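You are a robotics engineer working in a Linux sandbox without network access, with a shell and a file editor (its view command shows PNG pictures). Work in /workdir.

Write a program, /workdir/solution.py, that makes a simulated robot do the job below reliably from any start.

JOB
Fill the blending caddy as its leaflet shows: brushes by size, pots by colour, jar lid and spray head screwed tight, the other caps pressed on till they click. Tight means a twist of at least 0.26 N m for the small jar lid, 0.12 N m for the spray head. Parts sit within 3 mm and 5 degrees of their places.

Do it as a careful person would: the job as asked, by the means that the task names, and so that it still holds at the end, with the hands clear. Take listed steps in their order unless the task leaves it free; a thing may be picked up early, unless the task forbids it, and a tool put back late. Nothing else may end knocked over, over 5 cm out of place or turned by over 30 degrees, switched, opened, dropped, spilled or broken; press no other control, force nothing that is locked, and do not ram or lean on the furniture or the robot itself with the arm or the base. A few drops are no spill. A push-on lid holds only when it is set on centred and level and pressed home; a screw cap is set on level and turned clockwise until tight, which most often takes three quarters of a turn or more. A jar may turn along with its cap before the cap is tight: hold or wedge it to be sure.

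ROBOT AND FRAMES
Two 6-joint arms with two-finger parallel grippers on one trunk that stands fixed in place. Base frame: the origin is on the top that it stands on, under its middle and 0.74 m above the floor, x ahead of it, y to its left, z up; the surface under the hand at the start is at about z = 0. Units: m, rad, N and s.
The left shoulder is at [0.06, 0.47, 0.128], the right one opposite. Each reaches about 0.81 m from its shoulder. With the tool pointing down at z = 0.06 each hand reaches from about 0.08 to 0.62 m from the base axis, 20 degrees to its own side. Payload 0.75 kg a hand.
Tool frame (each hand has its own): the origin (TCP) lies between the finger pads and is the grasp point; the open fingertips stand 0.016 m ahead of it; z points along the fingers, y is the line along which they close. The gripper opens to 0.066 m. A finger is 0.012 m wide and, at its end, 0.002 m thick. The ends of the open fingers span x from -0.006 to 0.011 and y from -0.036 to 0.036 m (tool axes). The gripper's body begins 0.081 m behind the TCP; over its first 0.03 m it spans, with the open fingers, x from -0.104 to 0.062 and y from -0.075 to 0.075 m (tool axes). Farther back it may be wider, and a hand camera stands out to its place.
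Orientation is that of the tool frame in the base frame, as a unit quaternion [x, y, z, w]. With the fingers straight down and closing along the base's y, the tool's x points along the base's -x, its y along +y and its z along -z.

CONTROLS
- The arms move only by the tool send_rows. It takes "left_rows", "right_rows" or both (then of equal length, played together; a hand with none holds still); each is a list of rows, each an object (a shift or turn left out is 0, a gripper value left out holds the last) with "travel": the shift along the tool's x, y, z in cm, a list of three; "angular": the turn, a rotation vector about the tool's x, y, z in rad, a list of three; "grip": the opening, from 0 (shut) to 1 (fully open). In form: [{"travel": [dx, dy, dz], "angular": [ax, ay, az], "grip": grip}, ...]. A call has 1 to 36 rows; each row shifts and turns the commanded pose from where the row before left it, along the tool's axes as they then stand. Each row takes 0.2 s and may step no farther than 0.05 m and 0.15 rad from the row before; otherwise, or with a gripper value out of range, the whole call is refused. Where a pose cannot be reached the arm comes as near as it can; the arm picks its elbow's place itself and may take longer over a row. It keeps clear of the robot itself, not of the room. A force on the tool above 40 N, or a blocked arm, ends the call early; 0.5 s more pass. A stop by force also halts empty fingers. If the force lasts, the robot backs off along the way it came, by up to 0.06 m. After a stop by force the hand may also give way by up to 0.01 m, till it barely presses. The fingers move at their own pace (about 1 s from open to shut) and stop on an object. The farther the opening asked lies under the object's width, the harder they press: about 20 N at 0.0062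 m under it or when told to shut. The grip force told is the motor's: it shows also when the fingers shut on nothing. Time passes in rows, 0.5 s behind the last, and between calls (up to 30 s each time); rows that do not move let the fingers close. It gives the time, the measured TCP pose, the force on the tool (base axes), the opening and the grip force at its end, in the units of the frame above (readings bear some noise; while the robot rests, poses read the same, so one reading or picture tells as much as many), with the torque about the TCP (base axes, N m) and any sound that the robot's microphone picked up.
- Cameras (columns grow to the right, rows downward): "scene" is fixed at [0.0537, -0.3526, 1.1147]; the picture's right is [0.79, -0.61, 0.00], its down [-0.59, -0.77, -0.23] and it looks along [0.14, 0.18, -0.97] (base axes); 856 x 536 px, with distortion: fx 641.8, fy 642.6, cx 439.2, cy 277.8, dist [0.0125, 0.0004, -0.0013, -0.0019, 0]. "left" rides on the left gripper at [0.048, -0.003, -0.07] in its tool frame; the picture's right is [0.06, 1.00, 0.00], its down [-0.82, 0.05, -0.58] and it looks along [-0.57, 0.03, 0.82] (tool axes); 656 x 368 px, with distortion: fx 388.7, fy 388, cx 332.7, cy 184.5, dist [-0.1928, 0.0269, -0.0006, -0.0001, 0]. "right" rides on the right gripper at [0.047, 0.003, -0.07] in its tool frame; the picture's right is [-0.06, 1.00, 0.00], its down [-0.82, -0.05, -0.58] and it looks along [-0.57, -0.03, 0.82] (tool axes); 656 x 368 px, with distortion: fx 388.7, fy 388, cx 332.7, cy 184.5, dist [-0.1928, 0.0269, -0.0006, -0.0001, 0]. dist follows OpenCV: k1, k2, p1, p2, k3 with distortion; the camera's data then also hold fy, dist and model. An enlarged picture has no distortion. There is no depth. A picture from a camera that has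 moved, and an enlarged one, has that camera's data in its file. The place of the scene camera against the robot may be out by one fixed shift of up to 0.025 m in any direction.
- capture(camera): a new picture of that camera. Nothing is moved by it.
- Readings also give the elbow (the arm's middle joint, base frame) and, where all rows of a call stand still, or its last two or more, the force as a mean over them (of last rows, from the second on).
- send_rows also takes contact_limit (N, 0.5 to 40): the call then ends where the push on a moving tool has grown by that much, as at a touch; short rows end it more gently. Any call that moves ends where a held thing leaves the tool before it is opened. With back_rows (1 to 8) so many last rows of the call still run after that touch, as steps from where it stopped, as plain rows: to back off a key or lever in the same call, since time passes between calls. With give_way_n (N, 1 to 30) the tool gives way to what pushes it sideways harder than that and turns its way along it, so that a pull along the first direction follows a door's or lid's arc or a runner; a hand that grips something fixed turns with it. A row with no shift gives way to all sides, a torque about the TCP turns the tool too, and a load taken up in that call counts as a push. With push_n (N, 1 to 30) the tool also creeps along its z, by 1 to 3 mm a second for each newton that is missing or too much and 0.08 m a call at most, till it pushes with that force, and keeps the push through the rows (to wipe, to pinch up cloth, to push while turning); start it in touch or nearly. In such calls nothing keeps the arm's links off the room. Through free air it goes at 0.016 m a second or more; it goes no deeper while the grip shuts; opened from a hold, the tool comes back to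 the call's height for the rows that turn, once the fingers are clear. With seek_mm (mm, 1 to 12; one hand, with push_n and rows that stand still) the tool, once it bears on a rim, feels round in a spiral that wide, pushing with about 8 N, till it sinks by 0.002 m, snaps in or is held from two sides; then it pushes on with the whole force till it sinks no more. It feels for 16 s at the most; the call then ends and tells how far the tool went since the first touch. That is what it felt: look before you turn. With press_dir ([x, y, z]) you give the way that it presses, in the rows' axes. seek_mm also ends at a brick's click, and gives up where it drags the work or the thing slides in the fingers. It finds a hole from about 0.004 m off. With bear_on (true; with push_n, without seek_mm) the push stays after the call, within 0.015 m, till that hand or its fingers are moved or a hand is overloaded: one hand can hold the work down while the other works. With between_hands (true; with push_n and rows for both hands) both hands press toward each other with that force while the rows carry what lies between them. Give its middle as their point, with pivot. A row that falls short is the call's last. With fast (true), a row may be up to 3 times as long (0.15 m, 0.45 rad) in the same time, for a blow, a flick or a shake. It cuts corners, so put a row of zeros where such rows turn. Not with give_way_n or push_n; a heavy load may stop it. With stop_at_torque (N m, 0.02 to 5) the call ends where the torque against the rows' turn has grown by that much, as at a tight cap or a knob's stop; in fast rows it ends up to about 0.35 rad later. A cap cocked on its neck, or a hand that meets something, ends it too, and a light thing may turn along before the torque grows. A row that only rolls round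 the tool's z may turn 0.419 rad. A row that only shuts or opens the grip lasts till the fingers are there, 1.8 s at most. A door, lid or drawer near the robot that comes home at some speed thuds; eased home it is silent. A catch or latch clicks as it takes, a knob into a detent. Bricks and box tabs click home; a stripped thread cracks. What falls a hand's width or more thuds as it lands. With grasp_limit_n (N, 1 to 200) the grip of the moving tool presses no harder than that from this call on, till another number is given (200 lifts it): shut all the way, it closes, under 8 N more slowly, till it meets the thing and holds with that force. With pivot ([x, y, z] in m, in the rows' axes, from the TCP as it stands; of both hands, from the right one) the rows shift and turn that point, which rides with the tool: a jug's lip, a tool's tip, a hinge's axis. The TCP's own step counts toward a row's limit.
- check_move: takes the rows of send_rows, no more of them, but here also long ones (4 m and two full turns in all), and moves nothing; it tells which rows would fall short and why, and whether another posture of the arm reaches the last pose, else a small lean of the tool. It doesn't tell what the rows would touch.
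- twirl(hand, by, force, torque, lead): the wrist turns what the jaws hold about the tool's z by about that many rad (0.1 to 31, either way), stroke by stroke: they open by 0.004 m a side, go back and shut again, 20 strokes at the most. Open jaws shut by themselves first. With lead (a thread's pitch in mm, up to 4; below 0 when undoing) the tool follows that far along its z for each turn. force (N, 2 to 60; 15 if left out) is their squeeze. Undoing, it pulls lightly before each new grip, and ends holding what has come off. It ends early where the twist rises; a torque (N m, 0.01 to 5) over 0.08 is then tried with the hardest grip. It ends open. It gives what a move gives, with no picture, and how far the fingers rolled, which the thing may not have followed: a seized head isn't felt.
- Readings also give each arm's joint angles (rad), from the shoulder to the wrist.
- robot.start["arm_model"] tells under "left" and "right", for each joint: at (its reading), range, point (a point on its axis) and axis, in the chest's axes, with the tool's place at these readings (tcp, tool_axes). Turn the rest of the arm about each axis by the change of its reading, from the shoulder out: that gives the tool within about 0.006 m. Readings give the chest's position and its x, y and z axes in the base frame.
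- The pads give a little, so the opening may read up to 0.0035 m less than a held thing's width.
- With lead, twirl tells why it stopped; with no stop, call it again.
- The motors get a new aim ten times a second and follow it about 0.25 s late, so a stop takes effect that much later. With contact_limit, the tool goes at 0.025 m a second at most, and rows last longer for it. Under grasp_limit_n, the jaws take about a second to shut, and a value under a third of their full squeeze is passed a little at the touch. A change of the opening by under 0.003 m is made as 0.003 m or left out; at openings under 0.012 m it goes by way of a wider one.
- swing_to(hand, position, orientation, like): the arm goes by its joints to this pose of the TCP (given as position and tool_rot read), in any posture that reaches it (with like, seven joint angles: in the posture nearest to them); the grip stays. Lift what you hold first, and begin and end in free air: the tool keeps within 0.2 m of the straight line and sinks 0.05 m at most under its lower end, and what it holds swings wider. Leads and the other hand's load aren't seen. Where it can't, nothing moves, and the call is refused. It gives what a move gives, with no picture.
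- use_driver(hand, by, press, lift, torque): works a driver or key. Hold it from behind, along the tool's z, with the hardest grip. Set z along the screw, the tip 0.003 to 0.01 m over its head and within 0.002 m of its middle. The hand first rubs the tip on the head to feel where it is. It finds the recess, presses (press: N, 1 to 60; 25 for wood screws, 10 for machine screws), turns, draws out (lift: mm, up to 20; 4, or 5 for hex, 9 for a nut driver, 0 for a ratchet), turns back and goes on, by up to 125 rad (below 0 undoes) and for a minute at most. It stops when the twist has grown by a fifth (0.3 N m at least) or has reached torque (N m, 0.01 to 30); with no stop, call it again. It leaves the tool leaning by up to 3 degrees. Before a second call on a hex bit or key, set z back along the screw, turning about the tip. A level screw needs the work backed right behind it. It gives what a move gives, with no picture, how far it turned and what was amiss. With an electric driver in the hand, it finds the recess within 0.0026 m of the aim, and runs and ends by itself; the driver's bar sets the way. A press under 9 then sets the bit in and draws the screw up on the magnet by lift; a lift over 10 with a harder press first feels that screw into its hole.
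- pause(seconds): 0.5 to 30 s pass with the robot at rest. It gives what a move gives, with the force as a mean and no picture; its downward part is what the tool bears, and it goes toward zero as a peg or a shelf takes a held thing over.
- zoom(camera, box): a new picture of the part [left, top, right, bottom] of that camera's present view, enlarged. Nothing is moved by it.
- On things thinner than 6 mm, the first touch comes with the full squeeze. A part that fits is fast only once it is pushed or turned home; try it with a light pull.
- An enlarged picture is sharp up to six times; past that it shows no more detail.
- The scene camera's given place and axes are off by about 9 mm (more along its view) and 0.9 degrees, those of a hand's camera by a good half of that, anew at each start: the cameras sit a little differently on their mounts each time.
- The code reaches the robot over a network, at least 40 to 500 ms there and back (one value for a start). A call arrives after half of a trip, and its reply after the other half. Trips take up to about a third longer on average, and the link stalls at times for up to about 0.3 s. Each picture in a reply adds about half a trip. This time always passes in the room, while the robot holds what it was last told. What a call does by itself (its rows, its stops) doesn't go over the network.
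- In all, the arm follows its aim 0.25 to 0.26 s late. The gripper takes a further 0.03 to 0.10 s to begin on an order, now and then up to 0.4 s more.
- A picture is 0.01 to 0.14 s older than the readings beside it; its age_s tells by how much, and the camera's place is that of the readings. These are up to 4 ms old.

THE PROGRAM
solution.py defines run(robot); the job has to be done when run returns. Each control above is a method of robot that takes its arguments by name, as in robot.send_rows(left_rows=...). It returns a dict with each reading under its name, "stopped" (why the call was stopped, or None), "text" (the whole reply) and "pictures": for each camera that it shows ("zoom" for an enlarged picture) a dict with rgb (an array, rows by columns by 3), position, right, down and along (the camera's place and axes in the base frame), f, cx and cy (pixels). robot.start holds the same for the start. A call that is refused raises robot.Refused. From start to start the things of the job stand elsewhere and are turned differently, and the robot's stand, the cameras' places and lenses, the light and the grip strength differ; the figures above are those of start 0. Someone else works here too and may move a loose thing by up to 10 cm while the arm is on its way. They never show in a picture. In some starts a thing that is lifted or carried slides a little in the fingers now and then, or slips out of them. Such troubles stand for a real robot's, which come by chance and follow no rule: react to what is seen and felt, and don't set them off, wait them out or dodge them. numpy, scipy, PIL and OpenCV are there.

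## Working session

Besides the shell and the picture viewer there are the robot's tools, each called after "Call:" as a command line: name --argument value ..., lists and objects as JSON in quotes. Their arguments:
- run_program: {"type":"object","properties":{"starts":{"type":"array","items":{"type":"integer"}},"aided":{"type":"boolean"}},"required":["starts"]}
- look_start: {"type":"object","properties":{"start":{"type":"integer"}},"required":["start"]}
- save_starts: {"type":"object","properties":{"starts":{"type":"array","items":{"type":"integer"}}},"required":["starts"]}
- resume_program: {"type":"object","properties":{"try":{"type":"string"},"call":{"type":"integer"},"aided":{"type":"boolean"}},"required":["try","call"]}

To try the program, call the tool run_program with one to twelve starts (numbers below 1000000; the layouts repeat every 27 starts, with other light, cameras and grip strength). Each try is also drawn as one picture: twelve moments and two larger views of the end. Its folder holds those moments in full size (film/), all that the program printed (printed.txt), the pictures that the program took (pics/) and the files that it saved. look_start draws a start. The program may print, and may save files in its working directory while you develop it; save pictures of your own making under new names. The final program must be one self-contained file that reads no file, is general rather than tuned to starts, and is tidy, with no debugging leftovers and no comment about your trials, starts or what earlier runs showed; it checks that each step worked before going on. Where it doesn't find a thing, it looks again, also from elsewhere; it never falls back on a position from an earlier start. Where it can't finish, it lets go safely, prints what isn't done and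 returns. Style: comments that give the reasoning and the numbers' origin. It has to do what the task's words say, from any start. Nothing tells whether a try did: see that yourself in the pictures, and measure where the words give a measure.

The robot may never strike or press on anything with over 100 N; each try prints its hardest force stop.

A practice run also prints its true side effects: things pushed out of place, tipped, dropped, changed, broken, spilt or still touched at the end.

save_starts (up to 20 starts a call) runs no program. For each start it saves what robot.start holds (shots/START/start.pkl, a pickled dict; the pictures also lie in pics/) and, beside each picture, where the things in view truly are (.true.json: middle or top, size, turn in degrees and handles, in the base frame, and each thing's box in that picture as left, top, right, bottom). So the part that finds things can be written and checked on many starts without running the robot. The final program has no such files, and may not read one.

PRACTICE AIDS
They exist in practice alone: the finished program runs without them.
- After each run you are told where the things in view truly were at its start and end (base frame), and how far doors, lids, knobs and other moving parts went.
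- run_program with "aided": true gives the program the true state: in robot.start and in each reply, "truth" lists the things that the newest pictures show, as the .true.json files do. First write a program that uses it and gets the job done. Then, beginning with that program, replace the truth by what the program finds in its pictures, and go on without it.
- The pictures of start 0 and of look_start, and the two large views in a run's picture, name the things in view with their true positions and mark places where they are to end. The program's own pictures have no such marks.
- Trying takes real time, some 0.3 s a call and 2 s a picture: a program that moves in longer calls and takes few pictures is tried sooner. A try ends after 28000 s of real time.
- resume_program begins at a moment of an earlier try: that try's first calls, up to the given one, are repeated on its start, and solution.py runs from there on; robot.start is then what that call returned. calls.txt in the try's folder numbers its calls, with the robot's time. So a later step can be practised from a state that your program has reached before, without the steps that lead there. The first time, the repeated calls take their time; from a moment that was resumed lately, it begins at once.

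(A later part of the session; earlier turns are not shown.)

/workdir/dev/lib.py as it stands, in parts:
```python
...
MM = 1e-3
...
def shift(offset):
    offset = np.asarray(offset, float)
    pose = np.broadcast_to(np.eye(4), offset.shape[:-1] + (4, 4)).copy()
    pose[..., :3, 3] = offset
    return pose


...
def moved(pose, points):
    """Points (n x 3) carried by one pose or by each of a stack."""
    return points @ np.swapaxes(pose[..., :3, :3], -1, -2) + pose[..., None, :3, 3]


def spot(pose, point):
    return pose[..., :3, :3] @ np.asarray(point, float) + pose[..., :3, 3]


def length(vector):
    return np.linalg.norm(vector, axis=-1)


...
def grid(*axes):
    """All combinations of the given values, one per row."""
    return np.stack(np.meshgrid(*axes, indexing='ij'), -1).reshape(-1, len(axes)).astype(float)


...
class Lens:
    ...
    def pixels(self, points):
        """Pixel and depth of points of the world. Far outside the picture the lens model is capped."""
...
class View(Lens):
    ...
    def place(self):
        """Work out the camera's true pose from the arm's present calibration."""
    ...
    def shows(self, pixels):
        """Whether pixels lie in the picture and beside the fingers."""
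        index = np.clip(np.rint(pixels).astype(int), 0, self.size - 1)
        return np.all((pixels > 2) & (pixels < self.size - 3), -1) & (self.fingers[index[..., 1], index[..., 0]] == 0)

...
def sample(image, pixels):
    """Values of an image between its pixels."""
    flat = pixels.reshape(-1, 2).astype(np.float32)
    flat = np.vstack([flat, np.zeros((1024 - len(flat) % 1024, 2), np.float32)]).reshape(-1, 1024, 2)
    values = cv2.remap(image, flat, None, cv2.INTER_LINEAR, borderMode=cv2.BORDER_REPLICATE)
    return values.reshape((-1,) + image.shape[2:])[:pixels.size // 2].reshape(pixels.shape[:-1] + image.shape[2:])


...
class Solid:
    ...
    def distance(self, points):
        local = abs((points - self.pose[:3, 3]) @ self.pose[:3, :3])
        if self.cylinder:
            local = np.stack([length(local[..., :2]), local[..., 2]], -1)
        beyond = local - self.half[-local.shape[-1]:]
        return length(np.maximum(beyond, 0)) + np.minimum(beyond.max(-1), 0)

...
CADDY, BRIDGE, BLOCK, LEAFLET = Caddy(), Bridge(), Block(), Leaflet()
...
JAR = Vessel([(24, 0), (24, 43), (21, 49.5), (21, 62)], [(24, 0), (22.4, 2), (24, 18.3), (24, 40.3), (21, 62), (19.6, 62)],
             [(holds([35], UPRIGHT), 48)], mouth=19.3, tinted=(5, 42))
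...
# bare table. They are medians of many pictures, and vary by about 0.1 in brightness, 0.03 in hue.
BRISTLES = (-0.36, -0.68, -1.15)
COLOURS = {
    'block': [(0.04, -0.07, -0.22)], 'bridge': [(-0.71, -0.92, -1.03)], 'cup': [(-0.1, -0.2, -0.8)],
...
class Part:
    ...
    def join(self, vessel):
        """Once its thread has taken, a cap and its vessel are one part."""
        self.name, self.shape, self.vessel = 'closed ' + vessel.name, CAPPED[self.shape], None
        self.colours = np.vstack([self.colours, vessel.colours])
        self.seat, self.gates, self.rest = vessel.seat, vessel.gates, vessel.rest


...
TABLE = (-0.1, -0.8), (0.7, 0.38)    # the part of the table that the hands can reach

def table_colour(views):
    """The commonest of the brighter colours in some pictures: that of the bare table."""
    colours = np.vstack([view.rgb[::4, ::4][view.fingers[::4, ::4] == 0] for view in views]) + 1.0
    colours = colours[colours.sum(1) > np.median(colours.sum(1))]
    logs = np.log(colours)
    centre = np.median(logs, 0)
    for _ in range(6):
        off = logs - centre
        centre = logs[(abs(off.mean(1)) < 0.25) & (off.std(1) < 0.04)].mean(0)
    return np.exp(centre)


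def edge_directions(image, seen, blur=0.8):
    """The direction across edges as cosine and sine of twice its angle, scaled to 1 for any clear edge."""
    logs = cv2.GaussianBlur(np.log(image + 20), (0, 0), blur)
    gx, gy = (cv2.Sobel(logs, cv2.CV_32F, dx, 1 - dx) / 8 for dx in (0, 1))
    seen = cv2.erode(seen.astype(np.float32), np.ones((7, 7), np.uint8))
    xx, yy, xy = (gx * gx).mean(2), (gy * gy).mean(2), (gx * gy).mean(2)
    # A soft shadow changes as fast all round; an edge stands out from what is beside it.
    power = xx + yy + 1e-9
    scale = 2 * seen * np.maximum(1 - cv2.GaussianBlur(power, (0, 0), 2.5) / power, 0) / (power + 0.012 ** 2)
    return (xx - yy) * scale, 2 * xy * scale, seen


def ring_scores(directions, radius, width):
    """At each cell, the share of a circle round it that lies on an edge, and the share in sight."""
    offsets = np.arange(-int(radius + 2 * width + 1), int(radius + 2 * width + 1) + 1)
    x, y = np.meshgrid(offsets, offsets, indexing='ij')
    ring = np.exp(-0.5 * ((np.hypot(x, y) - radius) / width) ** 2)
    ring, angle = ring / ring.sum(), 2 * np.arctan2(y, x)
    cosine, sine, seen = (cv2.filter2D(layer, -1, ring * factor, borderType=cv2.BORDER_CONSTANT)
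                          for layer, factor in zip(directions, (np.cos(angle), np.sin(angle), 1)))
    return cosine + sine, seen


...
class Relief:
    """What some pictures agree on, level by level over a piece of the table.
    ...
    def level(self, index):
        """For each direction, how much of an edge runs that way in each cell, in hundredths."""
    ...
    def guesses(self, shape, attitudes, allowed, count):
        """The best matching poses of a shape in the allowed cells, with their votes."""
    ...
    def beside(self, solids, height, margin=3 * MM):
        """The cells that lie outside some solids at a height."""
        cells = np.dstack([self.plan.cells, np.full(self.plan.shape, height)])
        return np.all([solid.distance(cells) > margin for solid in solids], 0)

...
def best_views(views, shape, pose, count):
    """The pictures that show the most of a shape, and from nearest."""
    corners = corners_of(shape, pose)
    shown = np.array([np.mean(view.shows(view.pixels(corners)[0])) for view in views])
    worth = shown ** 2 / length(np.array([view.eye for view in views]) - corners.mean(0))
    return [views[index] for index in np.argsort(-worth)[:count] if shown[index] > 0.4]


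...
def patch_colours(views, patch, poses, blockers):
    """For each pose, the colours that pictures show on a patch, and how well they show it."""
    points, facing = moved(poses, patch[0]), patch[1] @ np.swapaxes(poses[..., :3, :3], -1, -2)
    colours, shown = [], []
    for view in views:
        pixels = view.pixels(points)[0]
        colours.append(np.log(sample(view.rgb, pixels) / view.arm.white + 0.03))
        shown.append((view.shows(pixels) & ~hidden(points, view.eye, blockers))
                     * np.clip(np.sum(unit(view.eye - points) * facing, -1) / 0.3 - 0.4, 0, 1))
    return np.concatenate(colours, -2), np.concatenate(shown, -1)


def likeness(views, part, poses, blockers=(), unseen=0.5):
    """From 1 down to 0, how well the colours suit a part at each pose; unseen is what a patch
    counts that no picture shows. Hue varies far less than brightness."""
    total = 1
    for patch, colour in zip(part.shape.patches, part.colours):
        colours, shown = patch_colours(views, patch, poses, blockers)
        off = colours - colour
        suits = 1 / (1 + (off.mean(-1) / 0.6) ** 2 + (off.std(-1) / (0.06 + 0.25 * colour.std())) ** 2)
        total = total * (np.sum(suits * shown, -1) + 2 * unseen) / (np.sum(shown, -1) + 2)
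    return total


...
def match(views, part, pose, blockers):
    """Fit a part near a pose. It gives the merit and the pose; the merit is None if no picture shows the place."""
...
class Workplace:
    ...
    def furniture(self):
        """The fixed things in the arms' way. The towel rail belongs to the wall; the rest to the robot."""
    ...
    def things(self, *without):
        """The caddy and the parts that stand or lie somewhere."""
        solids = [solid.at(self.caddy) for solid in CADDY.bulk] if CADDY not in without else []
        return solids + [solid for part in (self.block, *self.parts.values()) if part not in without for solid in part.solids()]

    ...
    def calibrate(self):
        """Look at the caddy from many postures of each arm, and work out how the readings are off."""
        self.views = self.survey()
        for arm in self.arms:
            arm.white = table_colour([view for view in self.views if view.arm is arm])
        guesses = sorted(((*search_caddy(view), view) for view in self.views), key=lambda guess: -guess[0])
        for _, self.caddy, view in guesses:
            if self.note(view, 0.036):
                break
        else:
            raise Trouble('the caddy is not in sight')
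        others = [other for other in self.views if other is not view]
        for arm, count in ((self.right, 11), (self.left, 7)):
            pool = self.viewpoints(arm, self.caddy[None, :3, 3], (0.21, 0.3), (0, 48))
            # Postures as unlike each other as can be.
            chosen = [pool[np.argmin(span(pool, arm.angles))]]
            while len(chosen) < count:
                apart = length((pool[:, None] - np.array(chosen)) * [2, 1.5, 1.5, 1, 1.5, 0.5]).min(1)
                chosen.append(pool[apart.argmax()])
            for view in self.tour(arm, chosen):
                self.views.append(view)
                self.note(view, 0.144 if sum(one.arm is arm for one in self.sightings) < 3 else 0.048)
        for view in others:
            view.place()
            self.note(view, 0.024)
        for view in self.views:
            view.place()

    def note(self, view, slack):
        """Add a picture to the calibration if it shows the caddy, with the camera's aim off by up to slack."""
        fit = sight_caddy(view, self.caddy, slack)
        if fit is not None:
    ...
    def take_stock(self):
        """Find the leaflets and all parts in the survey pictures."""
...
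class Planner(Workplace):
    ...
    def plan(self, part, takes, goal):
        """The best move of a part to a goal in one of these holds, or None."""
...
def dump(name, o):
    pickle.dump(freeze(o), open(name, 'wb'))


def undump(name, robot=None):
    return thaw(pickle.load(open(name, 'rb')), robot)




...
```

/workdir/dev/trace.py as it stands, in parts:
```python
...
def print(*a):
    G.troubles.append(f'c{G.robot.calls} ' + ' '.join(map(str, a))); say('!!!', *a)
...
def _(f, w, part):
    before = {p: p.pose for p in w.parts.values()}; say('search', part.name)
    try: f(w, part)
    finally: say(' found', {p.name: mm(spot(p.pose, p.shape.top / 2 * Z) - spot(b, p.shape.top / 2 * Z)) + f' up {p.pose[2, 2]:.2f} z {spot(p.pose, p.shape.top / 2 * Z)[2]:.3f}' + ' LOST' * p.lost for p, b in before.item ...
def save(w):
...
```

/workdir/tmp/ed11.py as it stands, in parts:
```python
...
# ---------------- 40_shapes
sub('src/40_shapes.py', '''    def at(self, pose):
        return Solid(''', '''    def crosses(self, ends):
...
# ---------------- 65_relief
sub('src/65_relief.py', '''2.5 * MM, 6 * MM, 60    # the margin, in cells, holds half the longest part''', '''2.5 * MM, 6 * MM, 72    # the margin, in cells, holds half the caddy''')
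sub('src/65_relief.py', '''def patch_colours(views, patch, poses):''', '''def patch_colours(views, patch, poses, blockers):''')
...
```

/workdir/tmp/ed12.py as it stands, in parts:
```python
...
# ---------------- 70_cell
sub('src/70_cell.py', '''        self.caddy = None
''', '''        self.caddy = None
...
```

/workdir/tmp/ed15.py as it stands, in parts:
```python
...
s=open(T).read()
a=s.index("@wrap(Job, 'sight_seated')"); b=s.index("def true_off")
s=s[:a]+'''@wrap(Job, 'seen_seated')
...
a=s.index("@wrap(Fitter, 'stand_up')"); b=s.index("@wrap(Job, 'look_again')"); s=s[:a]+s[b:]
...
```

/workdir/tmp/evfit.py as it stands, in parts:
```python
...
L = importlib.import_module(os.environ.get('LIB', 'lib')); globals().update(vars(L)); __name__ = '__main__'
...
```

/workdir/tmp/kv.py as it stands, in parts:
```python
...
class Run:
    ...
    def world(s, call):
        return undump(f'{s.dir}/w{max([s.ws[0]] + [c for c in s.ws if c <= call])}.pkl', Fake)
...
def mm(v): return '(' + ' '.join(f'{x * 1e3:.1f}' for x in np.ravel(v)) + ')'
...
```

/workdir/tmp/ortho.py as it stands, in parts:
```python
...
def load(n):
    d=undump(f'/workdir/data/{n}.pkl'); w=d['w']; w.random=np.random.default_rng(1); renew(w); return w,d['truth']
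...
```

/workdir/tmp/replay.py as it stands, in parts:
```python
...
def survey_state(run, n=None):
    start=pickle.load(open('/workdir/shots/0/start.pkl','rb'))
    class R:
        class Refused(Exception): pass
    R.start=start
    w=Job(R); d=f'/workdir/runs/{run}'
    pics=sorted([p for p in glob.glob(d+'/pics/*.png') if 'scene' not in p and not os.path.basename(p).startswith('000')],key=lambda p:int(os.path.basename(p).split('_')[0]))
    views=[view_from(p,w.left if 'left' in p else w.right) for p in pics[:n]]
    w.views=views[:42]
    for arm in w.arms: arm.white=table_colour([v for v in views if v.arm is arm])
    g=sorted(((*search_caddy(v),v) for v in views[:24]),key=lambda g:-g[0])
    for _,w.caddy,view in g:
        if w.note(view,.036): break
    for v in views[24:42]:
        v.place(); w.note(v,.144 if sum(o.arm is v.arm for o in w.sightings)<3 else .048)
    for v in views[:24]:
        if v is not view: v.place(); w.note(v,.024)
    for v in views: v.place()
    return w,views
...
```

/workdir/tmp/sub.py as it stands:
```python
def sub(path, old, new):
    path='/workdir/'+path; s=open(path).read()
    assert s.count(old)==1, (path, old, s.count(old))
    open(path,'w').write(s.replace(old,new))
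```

```bash
cd /workdir/tmp; cat > a4.py <<'E'
import glob,cv2,numpy as np,os
rows=[]
for d in glob.glob('/workdir/shots/*'):
    n=int(os.path.basename(d))
    for cam in('left','right'):
        im=cv2.imread(d+f'/pics/000_{cam}.png'); a=im[:140:2,::2,::-1].reshape(-1,3).astype(float); a=a[a.sum(1)>np.median(a.sum(1))]
        m=np.median(a,0); g=cv2.cvtColor(im,cv2.COLOR_BGR2GRAY).astype(np.float32)
        noise=np.median(abs(g-cv2.GaussianBlur(g,(0,0),2))[:140]); 
        g1=cv2.GaussianBlur(g,(0,0),.8); g2=cv2.GaussianBlur(g,(0,0),3); s=lambda g:np.percentile(abs(cv2.Sobel(g,cv2.CV_32F,0,1))[100:300],99.7)
        rows.append((n,cam,m,np.mean(a.max(1)>250),np.log(m[2]/m[0]),np.log(m[1]**2/m[0]/m[2]),noise/m.mean()*100,s(g1)/s(g2)))
show=[]
for name,key,c in(('clip',lambda r:-r[2].sum(),8),('dark',lambda r:r[2].sum(),3),('blue',lambda r:-r[4],4),('red',lambda r:r[4],3),('green',lambda r:-r[5],2),('mag',lambda r:r[5],2),('noise',lambda r:-r[6],4),('blur',lambda r:r[7],4)):
    top=sorted(rows,key=key)[:c]; print(name,' | '.join('%d%s %d %d %d c%.2f n%.1f s%.2f'%(r[0],r[1][0],*r[2],r[3],r[6],r[7]) for r in top)); show+=top[:4 if name=='clip' else 2 if name in('blue','noise','blur') else 1]
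print('median noise',np.median([r[6] for r in rows]),'sharp',np.median([r[7] for r in rows]), 'clipped>0.9', np.mean([r[3]>.9 for r in rows]))
ims=[]
for r in show[:12]+show[12:]:
    im=cv2.resize(cv2.imread(f'/workdir/shots/{r[0]}/pics/000_{r[1]}.png'),(400,224),interpolation=cv2.INTER_AREA); cv2.putText(im,f'{r[0]}{r[1][0]}',(3,20),0,.7,(0,0,255),2); ims.append(im)
ims+=[0*ims[0]]*(-len(ims)%4)
cv2.imwrite('m.png',np.vstack([np.hstack(ims[i:i+4]) for i in range(0,len(ims),4)]))
E
python3 a4.py
```

```text
clip 134l 254 253 234 c0.74 n0.4 s2.79 | 103l 241 227 197 c0.40 n0.4 s2.69 | 16r 243 223 195 c0.42 n0.8 s2.61 | 31l 241 221 192 c0.38 n0.4 s2.88 | 106r 232 217 197 c0.26 n0.8 s2.39 | 12r 222 217 207 c0.17 n0.7 s2.33 | 111l 225 213 195 c0.00 n0.5 s2.86 | 2l 213 216 203 c0.00 n0.5 s2.94
dark 0r 63 56 47 c0.00 n2.3 s2.50 | 4r 161 125 97 c0.00 n1.4 s2.35 | 37r 139 128 117 c0.00 n1.4 s2.67
blue 30l 160 215 253 c0.58 n0.6 s2.80 | 6l 139 149 146 c0.00 n1.0 s2.96 | 12l 197 203 199 c0.00 n0.8 s2.60 | 17l 168 175 169 c0.01 n0.9 s2.79
red 4r 161 125 97 c0.00 n1.4 s2.35 | 155r 164 132 102 c0.00 n1.3 s2.61 | 127r 181 144 113 c0.00 n1.1 s2.45
green 143r 203 190 155 c0.04 n0.7 s2.38 | 30l 160 215 253 c0.58 n0.6 s2.80
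mag 141r 187 167 154 c0.00 n0.9 s2.96 | 155l 185 164 150 c0.00 n0.9 s2.53
noise 0r 63 56 47 c0.00 n2.3 s2.50 | 24r 166 144 124 c0.00 n1.6 s2.61 | 149r 164 154 129 c0.00 n1.5 s2.52 | 119r 153 138 121 c0.00 n1.5 s2.45
blur 110r 163 155 142 c0.00 n0.7 s2.06 | 131l 198 187 171 c0.03 n0.7 s2.07 | 13l 149 149 145 c0.00 n0.6 s2.09 | 130l 200 194 175 c0.04 n0.8 s2.12
median noise 0.7635113894134328 sharp 2.5347373 clipped>0.9 0.0
```

View /workdir/tmp/m.png

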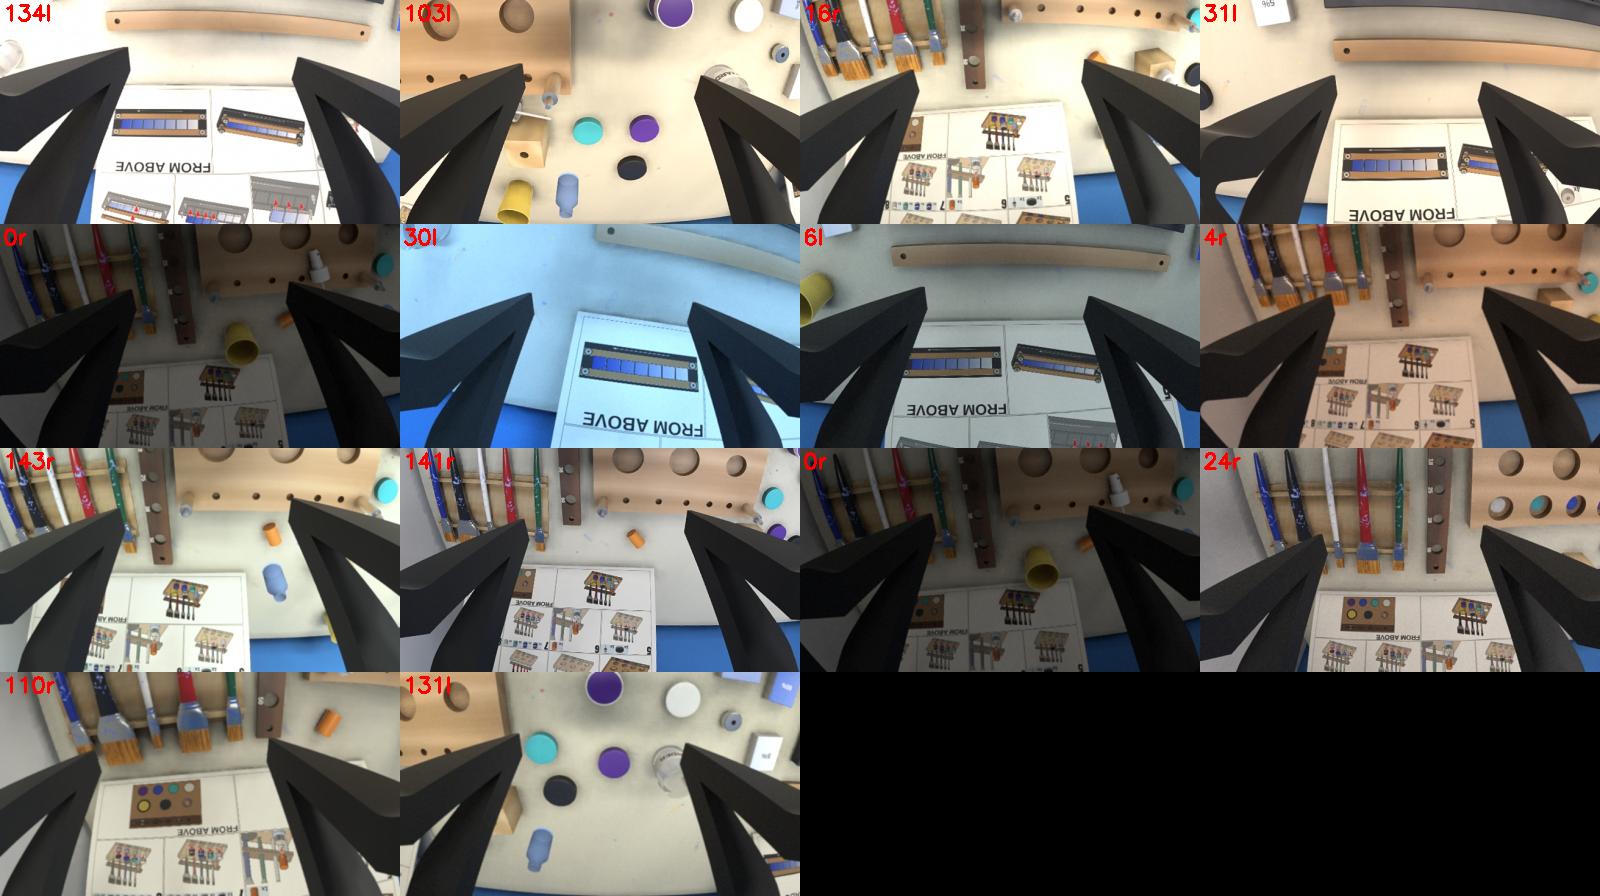

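```bash
cd /workdir/tmp; cat > a5.py <<'E'
from ortho import *
from replay import survey_state
from kv import mm
def wood(w,arm):
    pts=grid(np.linspace(-.13,.13,27),[-.034,.045],[CADDY.TOP]); cols=[]
    for v in w.views:
        if v.arm is arm:
            px=v.pixels(moved(w.caddy,pts))[0]; cols.append(sample(v.rgb,px)[v.shows(px)])
    c=np.vstack(cols)+1.; L=np.log(c); ok=c.max(1)<250
    hue=np.median((L-L.mean(1,keepdims=True))[ok],0)
    return hue+np.median((L-hue).max(1)),ok.mean(),len(c)
D=[]
for n in list(range(27))+['053_start30','053_start53','053_start54']:
    if isinstance(n,int): w,T=load(n)
    else:
        w,_=survey_state(n,42); w.robot=None
        for a in w.arms: a.robot=None
        w.random=None; w.sightings=[]; dump(f'/workdir/data/{n[-2:]}.pkl',dict(w=w,truth=None))
    s=''
    for a in w.arms:
        c,ok,k=wood(w,a); d=c-np.log(a.white); D.append(d); s+=' | %.2f  %.3f %.3f ok %.2f'%(d.mean(),d[0]-d[1],d[2]-d[1],ok)
    if not isinstance(n,int) or n in(0,2,4,7,16,21): print(n,s)
D=np.array(D[:54]); print(np.median(D,0),D.mean(1).std(),(D-D.mean(1,keepdims=True)).std(0), abs(D-D.mean(1,keepdims=True)-np.median(D-D.mean(1,keepdims=True),0)).max(0))
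E
time OMP_NUM_THREADS=1 python3 a5.py; ls ../data; cat ev2.py | head -50
```

```text
0  | -0.20  0.154 -0.173 ok 0.68 | -0.20  0.152 -0.149 ok 0.92
2  | -0.24  0.156 -0.160 ok 0.98 | -0.10  0.167 -0.169 ok 0.60
4  | -0.24  0.168 -0.189 ok 1.00 | -0.15  0.162 -0.160 ok 1.00
7  | -0.17  0.164 -0.158 ok 1.00 | -0.13  0.158 -0.156 ok 0.99
16  | -0.21  0.161 -0.158 ok 1.00 | -0.11  0.160 -0.170 ok 0.67
21  | -0.25  0.161 -0.157 ok 0.99 | -0.06  0.160 -0.159 ok 0.49
053_start30  | -0.14  0.161 -0.098 ok 1.00 | -0.13  0.148 -0.140 ok 1.00
053_start53  | -0.13  0.204 -0.157 ok 0.14 | -0.13  0.152 -0.160 ok 0.76
053_start54  | -0.21  0.161 -0.167 ok 1.00 | -0.14  0.164 -0.153 ok 0.77
[-0.041  -0.1942 -0.3589] 0.06287772720374443 [0.0064 0.0024 0.0078] [0.016  0.0064 0.0211]
0.pkl
1.pkl
10.pkl
11.pkl
12.pkl
13.pkl
14.pkl
15.pkl
16.pkl
17.pkl
18.pkl
19.pkl
2.pkl
20.pkl
21.pkl
22.pkl
23.pkl
24.pkl
25.pkl
26.pkl
3.pkl
30.pkl
4.pkl
5.pkl
53.pkl
54.pkl
6.pkl
7.pkl
8.pkl
9.pkl
s0.pkl
s1.pkl
s10.pkl
s11.pkl
s12.pkl
s13.pkl
s14.pkl
s15.pkl
s16.pkl
s17.pkl
s18.pkl
s19.pkl
s2.pkl
s20.pkl
s21.pkl
s22.pkl
s23.pkl
s24.pkl
s25.pkl
s26.pkl
s3.pkl
s4.pkl
s5.pkl
s6.pkl
s7.pkl
s8.pkl
s9.pkl
import sys; sys.argv[0] = 'x'
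from evfit import *
import collections
L.Part.bar = 0; L.Part.touch_ups = 4
FS = []
_i = Fit.__init__
def _f(self, *a, **k): _i(self, *a, **k); FS.append(self)
Fit.__init__ = _f
def fit_of(p): return next(f for f in FS[::-1] if np.allclose(f.pose, p, atol=1e-7))
R = collections.defaultdict(list)
for run in sys.argv[2:]:
    ct = np.array([t['centre'] for k in pickle.load(open(f'/workdir/runs/{run}/kept.pkl', 'rb')) for t in k['truth'] if t['name'] == 'blending caddy'][0]) * [1, 1, 0]
    for w, part, (k0, k1), mv, tn, take in cases(run, sys.argv[1]):
        FS.clear(); mid = (part.shape.top + part.shape.bottom) / 2 * Z
        arm, v = view_of(w, k0)
        try: new = w.sight_part(v, part); ft = fit_of(new); m = merit_of(ft, [v], part, .9) if L.__name__ == 'lib' else merit_of(ft, [v], part)
        except Trouble: m = 0
        arm, v1 = view_of(w, k1); arm.held = part; part.pose = None
        arm.hold = Hold(arm, None, float(re.search(r' w ([\d.]+)', take)[1]) * MM, 0); arm.grasp = arm.first_grasp = k1['first']
        w.sight_held(arm, v1); ft = fit_of(v1.tool @ arm.grasp)
        d = untwist(shift(-PAD) @ arm.grasp @ inverse(arm.first_grasp) @ shift(PAD))
        e = spot(v1.tool @ arm.grasp, mid) - truth(k1, part.name) - (w.caddy[:3, 3] - ct)
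        w.sight_caddy(arm, v1); c = FS[-1]
        if abs(d[1]) > 3.5 * DEG or ft.share < .3 or length(e[:2]) > 3 * MM: print(run, part.name, k1['call'], take[-60:], f'swing {d[1] / DEG:.1f} share {ft.share:.2f}', mm(e), mm(d[3:]))
        kind = part.name.split()[-1] if part.name != 'jar lid' else 'jarlid'
        R[kind].append((m, ft.share, abs(d[1]) / DEG, length(e[:2]) / MM, c.share if len(c.hits) > 30 else np.nan, len(c.hits), float(re.search(r'lean (\S+)', take)[1])))
for k, r in R.items():
    r = np.array(r); p = lambda x: ' '.join(f'{v:.2f}' for v in np.nanpercentile(x, [0, 10, 50, 90, 100]))
    print(f'{k:8s} n{len(r)} merit {p(r[:,0])[:14]} | held {p(r[:,1])[:14]} | swing {p(r[:,2])[10:]} | err {p(r[:,3])[10:]} | caddy {p(r[:,4])[:14]} pts {np.min(r[:,5]):.0f} {np.median(r[:,5]):.0f}')
real	0m50.117s
user	0m49.710s
sys	0m0.460s
```

```bash
cd /workdir/tmp; cp -r ../src src_c12a; python3 - <<'E'
from sub import sub
sub('src/60_find.py','''def table_colour(views):
    """The commonest of the brighter colours in some pictures: that of the bare table."""
    colours = np.vstack([view.rgb[::4, ::4][view.fingers[::4, ::4] == 0] for view in views]) + 1.0
    colours = colours[colours.sum(1) > np.median(colours.sum(1))]
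    logs = np.log(colours)
    centre = np.median(logs, 0)
    for _ in range(6):
        off = logs - centre
        centre = logs[(abs(off.mean(1)) < 0.25) & (off.std(1) < 0.04)].mean(0)
    return np.exp(centre)
''','''def table_colour(views, caddy):
    """The colour of the bare table to one camera. As it may be overexposed, it is worked out from the
    wood between the caddy's rows of holes, which is darker."""
    points = moved(caddy, grid(np.linspace(-0.13, 0.13, 27), [-0.034, 0.045], [CADDY.TOP]))
    logs = np.log(np.vstack([sample(view.rgb, pixels)[view.shows(pixels)]
                             for view in views for pixels in [view.pixels(points)[0]]]) + 1.0)
    darker = logs[logs.max(1) <= max(np.log(CLIPPED), np.percentile(logs.max(1), 5))]
    hue = np.median(darker - darker.mean(1, keepdims=True), 0)
    return np.exp(hue + np.median((logs - hue).max(1)) - WOOD)
''')
sub('src/40_shapes.py','''BRISTLES = (-0.36, -0.68, -1.15)
''','''BRISTLES, WOOD = (-0.36, -0.68, -1.15), (-0.04, -0.19, -0.36)
CLIPPED = 250    # from this value on, a picture no longer tells how bright something is
''')
sub('src/70_cell.py','''            arm.white = table_colour([view for view in self.views if view.arm is arm])
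''','''            # For finding edges, the bright end of the pictures will do as the table's colour.
            arm.white = np.percentile([view.rgb[::8, ::8] for view in self.views if view.arm is arm], 80, (0, 1, 2))
''')
sub('src/70_cell.py','''        for view in self.views:
            view.place()

    def note''','''        for view in self.views:
            view.place()
        for arm in self.arms:
            arm.white = table_colour([view for view in self.views if view.arm is arm], self.caddy)

    def note''')
sub('src/65_relief.py','''    """For each pose, the colours that pictures show on a patch, and how well they show it."""''','''    """For each pose, the colours that pictures show on a patch, which are clipped, and how well they show it."""''')
sub('src/65_relief.py','''    colours, shown = [], []
''','''    values, colours, shown = [], [], []
''')
sub('src/65_relief.py','''        colours.append(np.log(sample(view.rgb, pixels) / view.arm.white + 0.03))
''','''        values.append(sample(view.rgb, pixels))
        colours.append(np.log(values[-1] / view.arm.white + 0.03))
''')
sub('src/65_relief.py','''    return np.concatenate(colours, -2), np.concatenate(shown, -1)
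''','''    return np.concatenate(colours, -2), np.concatenate(values, -2) > CLIPPED, np.concatenate(shown, -1)
''')
sub('src/65_relief.py','''        colours, shown = patch_colours(views, patch, poses, blockers)
        off = colours - colour
''','''        colours, clipped, shown = patch_colours(views, patch, poses, blockers)
        off = colours - colour
        off += clipped * np.minimum(off.max(-1, keepdims=True) - off, 0.3)    # they may be that much brighter
''')
E
cd ..; sed -i "s/' LOST' \* p.lost/' LOST' * bool(p.lost)/" dev/trace.py; python3 build.py dev/trace.py; cd tmp; sed -i 's/arm.white=table_colour(\[v for v in views if v.arm is arm\])/arm.white=np.percentile([v.rgb[::8,::8] for v in views[:24] if v.arm is arm],80,(0,1,2))/' replay.py
cat > a6.py <<'E'
from ortho import *
import lib
from kv import mm
def run(n):
    w,T=load(n)
    for a in w.arms: a.white=table_colour([v for v in w.views if v.arm is a],w.caddy)
    rec={}; mer=[]
    g0=lib.Relief.guesses
    def g(s,shape,att,al,c):
        r=g0(s,shape,att,al,60 if c>4 else c)
        if c>4: rec[shape]=r
        return r[:c]
    m0=lib.match
    def m(v,p,pose,b):
        r=m0(v,p,pose,b); mer.append((p,*r)); return r
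    lib.Relief.guesses=g; lib.match=m; lib.Workplace.find_mouth=lambda s,f:None
    t=time.time(); w.take_stock(); t=time.time()-t; lib.Relief.guesses=g0; lib.match=m0
    out=[]
    for p in w.parts.values():
        pose=p.pose if p.pose is not None else shift([.376,.235,0])
        mid=lambda q: spot(q,(p.shape.top+p.shape.bottom)/2*Z)
        k=[i for i,(v,q) in enumerate(rec[p.shape]) if length(mid(q)-mid(pose))<(.05 if 'brush' in p.name else .012)]
        me=max([a or 0 for q,a,b in mer if q is p and b is p.pose],default=0)
        if p.lost or (k and k[0]>6) or me<.34 or p.name=='jar': out.append(f"{p.name}{' LOST'*p.lost} r{k[0] if k else '-'} v{rec[p.shape][k[0]][0] if k else 0:.2f} m{me:.2f}")
    print(n,f'{t:.0f}s',' | '.join(out),flush=True)
    w.views=[]; w.random=None; w.sightings=[]; dump(f'/workdir/data/s{n}.pkl',w) if 'save' in sys.argv else 0
for n in sys.argv[1:]:
    if n!='save': run(int(n))
E
(OMP_NUM_THREADS=1 python3 a6.py 30 53 54 0 1 2 3 4 5 6 7 8 9 10 11 > a6a.txt &  OMP_NUM_THREADS=1 python3 a6.py $(seq 12 26) > a6b.txt; wait); cat a6a.txt a6b.txt
```

```text
30 16s jar r1 v0.18 m0.38
53 18s jar r0 v0.20 m0.42
54 16s jar r0 v0.19 m0.46
0 17s jar r5 v0.15 m0.29
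1 17s jar r4 v0.16 m0.35
2 17s jar r1 v0.22 m0.46
3 16s jar r1 v0.19 m0.41
4 17s jar r6 v0.14 m0.39
5 16s jar r0 v0.21 m0.35
6 17s jar r3 v0.20 m0.46
7 17s jar r0 v0.20 m0.45
8 16s jar r0 v0.22 m0.44
9 16s jar r1 v0.20 m0.43
10 16s jar r2 v0.21 m0.45
11 17s jar r2 v0.16 m0.46
12 17s jar r0 v0.20 m0.35 | teal pot r1 v0.35 m0.30
13 17s jar r2 v0.19 m0.42
14 17s jar r3 v0.16 m0.46
15 16s jar r0 v0.18 m0.42
16 16s jar r0 v0.20 m0.40
17 17s jar r3 v0.18 m0.43
18 17s jar r0 v0.25 m0.51 | overcap r7 v0.25 m0.58
19 16s blue brush r9 v0.19 m0.61 | jar r0 v0.21 m0.52
20 17s jar r3 v0.16 m0.38
21 17s jar r1 v0.18 m0.38 | overcap r9 v0.24 m0.55
22 16s jar r0 v0.20 m0.48
23 17s jar r2 v0.20 m0.50
24 17s jar r0 v0.21 m0.48
25 16s jar r2 v0.17 m0.46
26 16s jar r1 v0.19 m0.43
```

```bash
cd /workdir/tmp; cat > a7.py <<'E'
from kv import *
import lib
r=Run('053_start30'); w=r.world(95)
w0=undump('/workdir/data/30.pkl')['w']
for a,b in zip(w.arms,w0.arms): a.white=table_colour([v for v in w0.views if v.arm is b],w0.caddy); print(a.white)
def views(a,b): return [r.view(c,w)[0] for c in r.by if a<=c<=b]
jar=w.parts['jar']; true=np.array([.376,.235,0])
src=open('/workdir/src/60_find.py').read(); i=src.index('def edge_directions'); j=src.index('def ring_scores')
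for V in (views(96,146),views(159,210),w0.views):
  for th in ('0.012','0.008','0.005'):
    exec(src[i:j].replace('0.012',th),vars(lib))
    rel=Relief(V,*TABLE)
    al=rel.beside(w.furniture()+w.things(),5*MM)
    g=rel.guesses(JAR,JAR.attitudes,al,200); k=[i for i,(v,p) in enumerate(g) if length(p[:3,3]-true)<.008]
    print(len(V),th,k,[round(float(g[i][0]),3) for i in k],round(float(g[0][0]),3),round(float(g[16][0]),3),end=' ')
    if k: print(match(V,jar,g[k[0]][1],w.things())[0], len(best_views(V,JAR,g[k[0]][1],12)), likeness(V,jar,g[k[0]][1]))
    else: print()
E
OMP_NUM_THREADS=1 python3 a7.py
```

```text
[176.9378 233.3428 279.5184]
[209.203  206.8111 208.9251]
24 0.012 [] [] 0.144 0.09 
24 0.008 [] [] 0.146 0.093 
24 0.005 [] [] 0.146 0.095 
24 0.012 [] [] 0.162 0.093 
24 0.008 [] [] 0.163 0.094 
24 0.005 [] [] 0.164 0.095 
42 0.012 [] [] 0.126 0.092 
42 0.008 [] [] 0.128 0.096 
42 0.005 [] [] 0.128 0.097 
```

```bash
cd /workdir/tmp; cat > a8.py <<'E'
from kv import *
r=Run('053_start30'); w=r.world(95)
for p in (w.block,*w.parts.values()):
    if p.pose is not None and not 'brush' in p.name: print(p.name,mm(p.pose[:3,3]),end='; ')
print([ (mm(s.low),mm(s.high)) for s in w.furniture()+w.things() if s.distance(np.array([.376,.235,.005]))<.01])
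print([(t['name'],t['centre']) for t in r.kept[3]['truth'] if 'lid' in t['name']])
E
OMP_NUM_THREADS=1 python3 a8.py
```

```text
block (405.6 -35.4 0.9); bridge (250.7 -314.2 -1.1); cup (512.8 -58.4 0.6); bottle (540.5 81.7 0.7); jar lid (428.1 99.0 -0.9); spray head (410.4 -107.9 18.2); overcap (401.7 -188.9 11.0); purple pot (124.2 68.0 -0.9); blue pot (41.4 -103.6 -0.4); teal pot (147.2 128.3 -0.6); white pot (181.4 67.6 0.3); purple lid (241.3 153.3 0.7); blue lid (56.6 161.8 1.1); teal lid (350.8 75.4 -0.2); white lid (374.4 235.9 1.0); [('(352.9 214.4 1.0)', '(395.8 257.3 12.3)')]
[('white pot lid', [0.214, 0.229, 0.006]), ('teal pot lid', [0.36, 0.076, 0.006])]
```

```bash
cd /workdir/tmp; cat > a9.py <<'E'
from ortho import *
from kv import mm
for n in list(range(0,27,2))+[1,3,5,7,9]:
    w,T=load(n); s=undump(f'/workdir/data/s{n}.pkl'); s=s['w'] if isinstance(s,dict) else s
    rel=Relief(w.views,(.55,-.2),(.9,.3)); M=rel.MARGIN
    e=rel.level(0)[4,M:-M,M:-M].mean(1); xs=rel.plan.cells[:,0,0]
    print(n,'wall x %.3f (%.0f)'%(xs[e.argmax()],e.max()),'leaf',[l[0,3].round(3) for l in s.leaflets],'far',max(round(p.pose[0,3],3) for p in s.parts.values()),end='\n' if n%4 else ' || ')
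E
OMP_NUM_THREADS=1 python3 a9.py; cat ../src/50_space.py
```

```text
0 wall x 0.737 (11) leaf [np.float64(0.532), np.float64(0.535)] far 0.477 || 2 wall x 0.732 (13) leaf [np.float64(0.515), np.float64(0.52)] far 0.555
4 wall x 0.735 (34) leaf [np.float64(0.52), np.float64(0.528)] far 0.5 || 6 wall x 0.737 (33) leaf [np.float64(0.533), np.float64(0.532)] far 0.603
8 wall x 0.742 (20) leaf [np.float64(0.53), np.float64(0.537)] far 0.654 || 10 wall x 0.742 (46) leaf [np.float64(0.518), np.float64(0.537)] far 0.609
12 wall x 0.685 (35) leaf [np.float64(0.469), np.float64(0.52)] far 0.511 || 14 wall x 0.737 (25) leaf [np.float64(0.522), np.float64(0.53)] far 0.581
16 wall x 0.740 (37) leaf [np.float64(0.528), np.float64(0.52)] far 0.584 || 18 wall x 0.735 (17) leaf [np.float64(0.506), np.float64(0.531)] far 0.557
20 wall x 0.735 (24) leaf [np.float64(0.53), np.float64(0.532)] far 0.642 || 22 wall x 0.732 (12) leaf [np.float64(0.509), np.float64(0.526)] far 0.597
24 wall x 0.740 (18) leaf [np.float64(0.531), np.float64(0.534)] far 0.613 || 26 wall x 0.740 (21) leaf [np.float64(0.533), np.float64(0.534)] far 0.567
1 wall x 0.737 (27) leaf [np.float64(0.535), np.float64(0.528)] far 0.566
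3 wall x 0.680 (34) leaf [np.float64(0.474), np.float64(0.52)] far 0.54
5 wall x 0.690 (54) leaf [np.float64(0.474), np.float64(0.52)] far 0.512
7 wall x 0.695 (67) leaf [np.float64(0.486), np.float64(0.52)] far 0.514
9 wall x 0.735 (18) leaf [np.float64(0.504), np.float64(0.52)] far 0.579
# ------------------------------------------------------------------------------------------------
# Keeping clear of things
# ------------------------------------------------------------------------------------------------

def box_balls(low, high, pad):
    """Balls (x, y, z, radius) that stand for a box: large ones inside, small ones along its edges."""
    low, high = np.array(low), np.array(high)
    radius = (high - low).min() / 2
    inner = grid(*(np.linspace(a + radius, b - radius, int((b - a) / radius / 1.7 + 0.1)) for a, b in zip(low, high)))
    outer = grid(*(np.linspace(a, b, int((b - a) / 0.02) + 2) for a, b in zip(low, high)))
    outer = outer[np.sum((outer == low) | (outer == high), 1) >= 2]
    return np.vstack([np.c_[inner, np.full(len(inner), radius + pad)], np.c_[outer, np.full(len(outer), pad)]])


# The gripper in its tool frame, measured in pictures: slide rail, camera, motor, second camera.
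GRIPPER_BODY = np.vstack([
    box_balls([-0.025, -0.075, -0.1], [0.042, 0.075, -0.073], 3 * MM),
    box_balls([0.03, -0.011, -0.092], [0.063, 0.011, -0.068], 3 * MM),
    box_balls([-0.03, -0.03, -0.135], [0.03, 0.03, -0.1], 3 * MM),
    box_balls([-0.11, -0.024, -0.14], [-0.025, 0.024, -0.093], 4 * MM)])
WRIST_BALLS = np.array([[0, 0, z, 0.042] for z in (-0.15, -0.175, -0.2)])
FOREARM_BALLS = np.array([[0, 0, z, 0.042] for z in np.linspace(0, 0.27, 10)])
UPPER_ARM_BALLS = np.array([[0, 0, z, 0.05] for z in np.linspace(0.18, 0.3, 4)] + [[0.06, 0, 0.3, 0.055]])
FAR = 0.03    # more room than this is no better


def finger_balls(opening):
    balls = []
    for z in (0.016, 0.009, 0.001, -0.008, -0.018, -0.029, -0.041, -0.053, -0.065):
        low, high, inner, outer = finger_section(z, opening)
        pad = 0.3 * MM + 0.03 * (0.016 - z)
        balls += [[x, side * y, z, pad] for side in (-1, 1) for y in (inner, outer)
                  for x in np.linspace(low, high, 2 if z > -0.005 else 4)]
    return np.array(balls)


def arm_solids(arm):
    """An arm as an obstacle for the other one."""
    frames = arm.base @ link_frames(arm.angles)
    shoulder, elbow, wrist, tool = frames[1, :3, 3], frames[2, :3, 3], frames[4, :3, 3], frames[6]
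    reach = arm.opening / 2
    return [rod(shoulder, elbow, 0.07), rod(elbow, wrist, 0.045), rod(wrist, spot(tool, -0.1 * Z), 0.045),
            box(tool, [-0.025, -0.075, -0.1], [0.063, 0.075, -0.068]),
            box(tool, [-0.11, -0.024, -0.14], [0, 0.024, -0.093])] + [
        box(tool, [low, -reach - width, z - 0.021], [high, reach + width, z])
        for z in (0.016, -0.005, -0.026, -0.047)
        for low, high, _, width in [finger_section(z - 0.021, 0)]] + arm.cargo()


class Space:
    """The room that an arm has, with its fingers at some opening and perhaps a part in them.

    cargo are balls in the tool frame. upright is the direction in the tool frame that has to keep
    pointing up, for things that could spill.
    """

    def __init__(self, arm, solids, opening, cargo=np.zeros((0, 4)), upright=None):
        self.arm, self.solids, self.upright = arm, solids, upright
        self.hand = np.vstack([GRIPPER_BODY, cargo, finger_balls(opening), WRIST_BALLS])
        self.bulky = len(GRIPPER_BODY) + len(cargo)
        self.radii = np.r_[self.hand[:, 3], FOREARM_BALLS[:, 3], UPPER_ARM_BALLS[:, 3]]

    def room(self, angles, floor=True, allowed=0):
        """For each set of angles the least gap to any obstacle, over what is allowed for each;
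        negative if it collides or is NaN.

        Without floor, the table only counts where it is hit: low grasps have to come close to it.
        """
        flat = np.reshape(angles, (-1, 6))
        room = np.full(len(flat), -1.0)
        usable = np.flatnonzero(self.arm.in_range(flat))
        for some in np.split(usable, range(500, len(usable), 500)):
            room[some] = (self.gaps(flat[some], floor) - (allowed[some] if np.ndim(allowed) else allowed)).min(1)
        return room.reshape(np.shape(angles)[:-1])

    def gaps(self, angles, floor=True):
        """For each set of angles, the gaps to each solid, to the table and to the arm itself."""
        frames = self.arm.base @ link_frames(angles)
        balls = np.concatenate([moved(frames[:, 6], self.hand[:, :3]), moved(frames[:, 3], FOREARM_BALLS[:, :3]),
                                moved(frames[:, 1], UPPER_ARM_BALLS[:, :3])], 1)
        gaps = np.full((len(angles), len(self.solids) + 2), FAR)
        table = (balls[..., 2] - self.radii).min(1)
        gaps[:, -2] = np.where(floor | (table < 0), table, FAR)
        # The hand and its cargo against the arm's own forearm, a rod 0.03 m in radius.
        own = moved(inverse(frames[:, 3]) @ frames[:, 6], self.hand[:self.bulky, :3])
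        own[..., 2] -= np.clip(own[..., 2], 0, FOREARM - 0.03)
        own = (length(own) - 0.03 - self.radii[:self.bulky]).min(1)
        gaps[:, -1] = np.where(own < 0, own, FAR)
        low, high = (balls - self.radii[:, None]).min(1) - FAR, (balls + self.radii[:, None]).max(1) + FAR
        for index, solid in enumerate(self.solids):
            near = np.flatnonzero(np.all((high > solid.low) & (low < solid.high), 1))
            if len(near):
                reach = self.radii[:, None] + FAR
                which, ball = np.nonzero(np.all((balls[near] + reach > solid.low) & (balls[near] - reach < solid.high), 2))
                apart = np.full((len(near), len(self.radii)), FAR)
                apart[which, ball] = solid.distance(balls[near[which], ball]) - self.radii[ball]
                gaps[near, index] = apart.min(1)
        return gaps

    def levelled(self, path):
        """The nearest postures with the cargo upright."""
        if self.upright is None:
            return path
        tools = self.arm.tool_at(path)
        return self.arm.angles_for(about(tools[..., :3, 3], swing(tools[..., :3, :3] @ self.upright, Z)) @ tools)

    def route(self, start, goal, margin=0.012):
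        """Legs of a way through free air. Near its two ends it needs no more room than they have."""
        if not self.arm.in_range(goal):
            raise Trouble(f'the {self.arm.name} arm cannot reach there')
        # A joint may have come to rest a little beyond the range that is planned in.
        start = np.clip(start, JOINT_LOW + self.arm.offsets + 1.01 * JOINT_RESERVE, JOINT_HIGH + self.arm.offsets - 1.01 * JOINT_RESERVE)
        ends = np.array([start, goal])
        end_places, end_gaps = self.arm.tool_at(ends)[:, :3, 3], self.gaps(ends)
        # Only what an end all but touches may be passed closer than 3 mm.
        end_gaps = np.minimum(end_gaps, np.maximum(end_gaps.min(1, keepdims=True), 3 * MM))

        def leg(a, b):
            path = np.linspace(a, b, int(span(a, b) / 0.008) + 2)
            path[1:-1] = self.levelled(path[1:-1]) if len(path) > 2 else path[1:-1]
            if not abs(np.diff(path, axis=0)).max() < 0.25:
                return None
            away = length(self.arm.tool_at(path)[:, None, :3, 3] - end_places)
            needed = np.minimum(margin, (end_gaps - 1.5 * MM + 0.1 * away[..., None]).min(1))
            clear = all(self.room(path[::step], allowed=needed[::step]).min() >= 0 for step in (5, 1))
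            return path if clear else None

        def straightened(stops):
            legs, at = [], 0
            while at < len(stops) - 1:
                for to in range(len(stops) - 1, at, -1):
                    path = leg(stops[at], stops[to])
                    if path is not None:
                        break
                else:
                    return None
                legs.append(path)
                at = to
            return legs

        # Straight, or over the top: both ends raised to one height.
        for height in np.arange(end_places[:, 2].min(), 0.46, 0.04):
            lift = shift(np.maximum(height - end_places[:, 2:], 0) * Z)
            raised = self.arm.angles_for(lift @ self.arm.tool_at(ends))
            legs = straightened([start, *raised[self.room(raised) > margin], goal])
            if legs:
                return legs
        # Else two trees of random stops grow toward each other.
        rng = np.random.default_rng(0)
        trees = [[[start]], [[goal]]]
        for attempt in range(1500):
            mine, other = trees[attempt % 2], trees[1 - attempt % 2]
            stop = start + (goal - start) * rng.uniform(-0.1, 1.1, 6) + rng.normal(size=6) * rng.uniform(0.1, 0.9)
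            branch = min(mine, key=lambda stops: span(stops[-1], stop))
            stop = self.levelled(branch[-1] + (stop - branch[-1]) * min(1, 0.3 / span(branch[-1], stop)))
            if self.room(stop) < 0 or leg(branch[-1], stop) is None:
                continue
            mine.append(branch + [stop])
            meet = min(other, key=lambda stops: span(stops[-1], stop))
            if leg(stop, meet[-1]) is not None:
                stops = mine[-1] + meet[::-1]
                legs = straightened(stops[::-1] if attempt % 2 else stops)
                if legs:
                    return legs
        raise Trouble(f'no free way for the {self.arm.name} arm')
```

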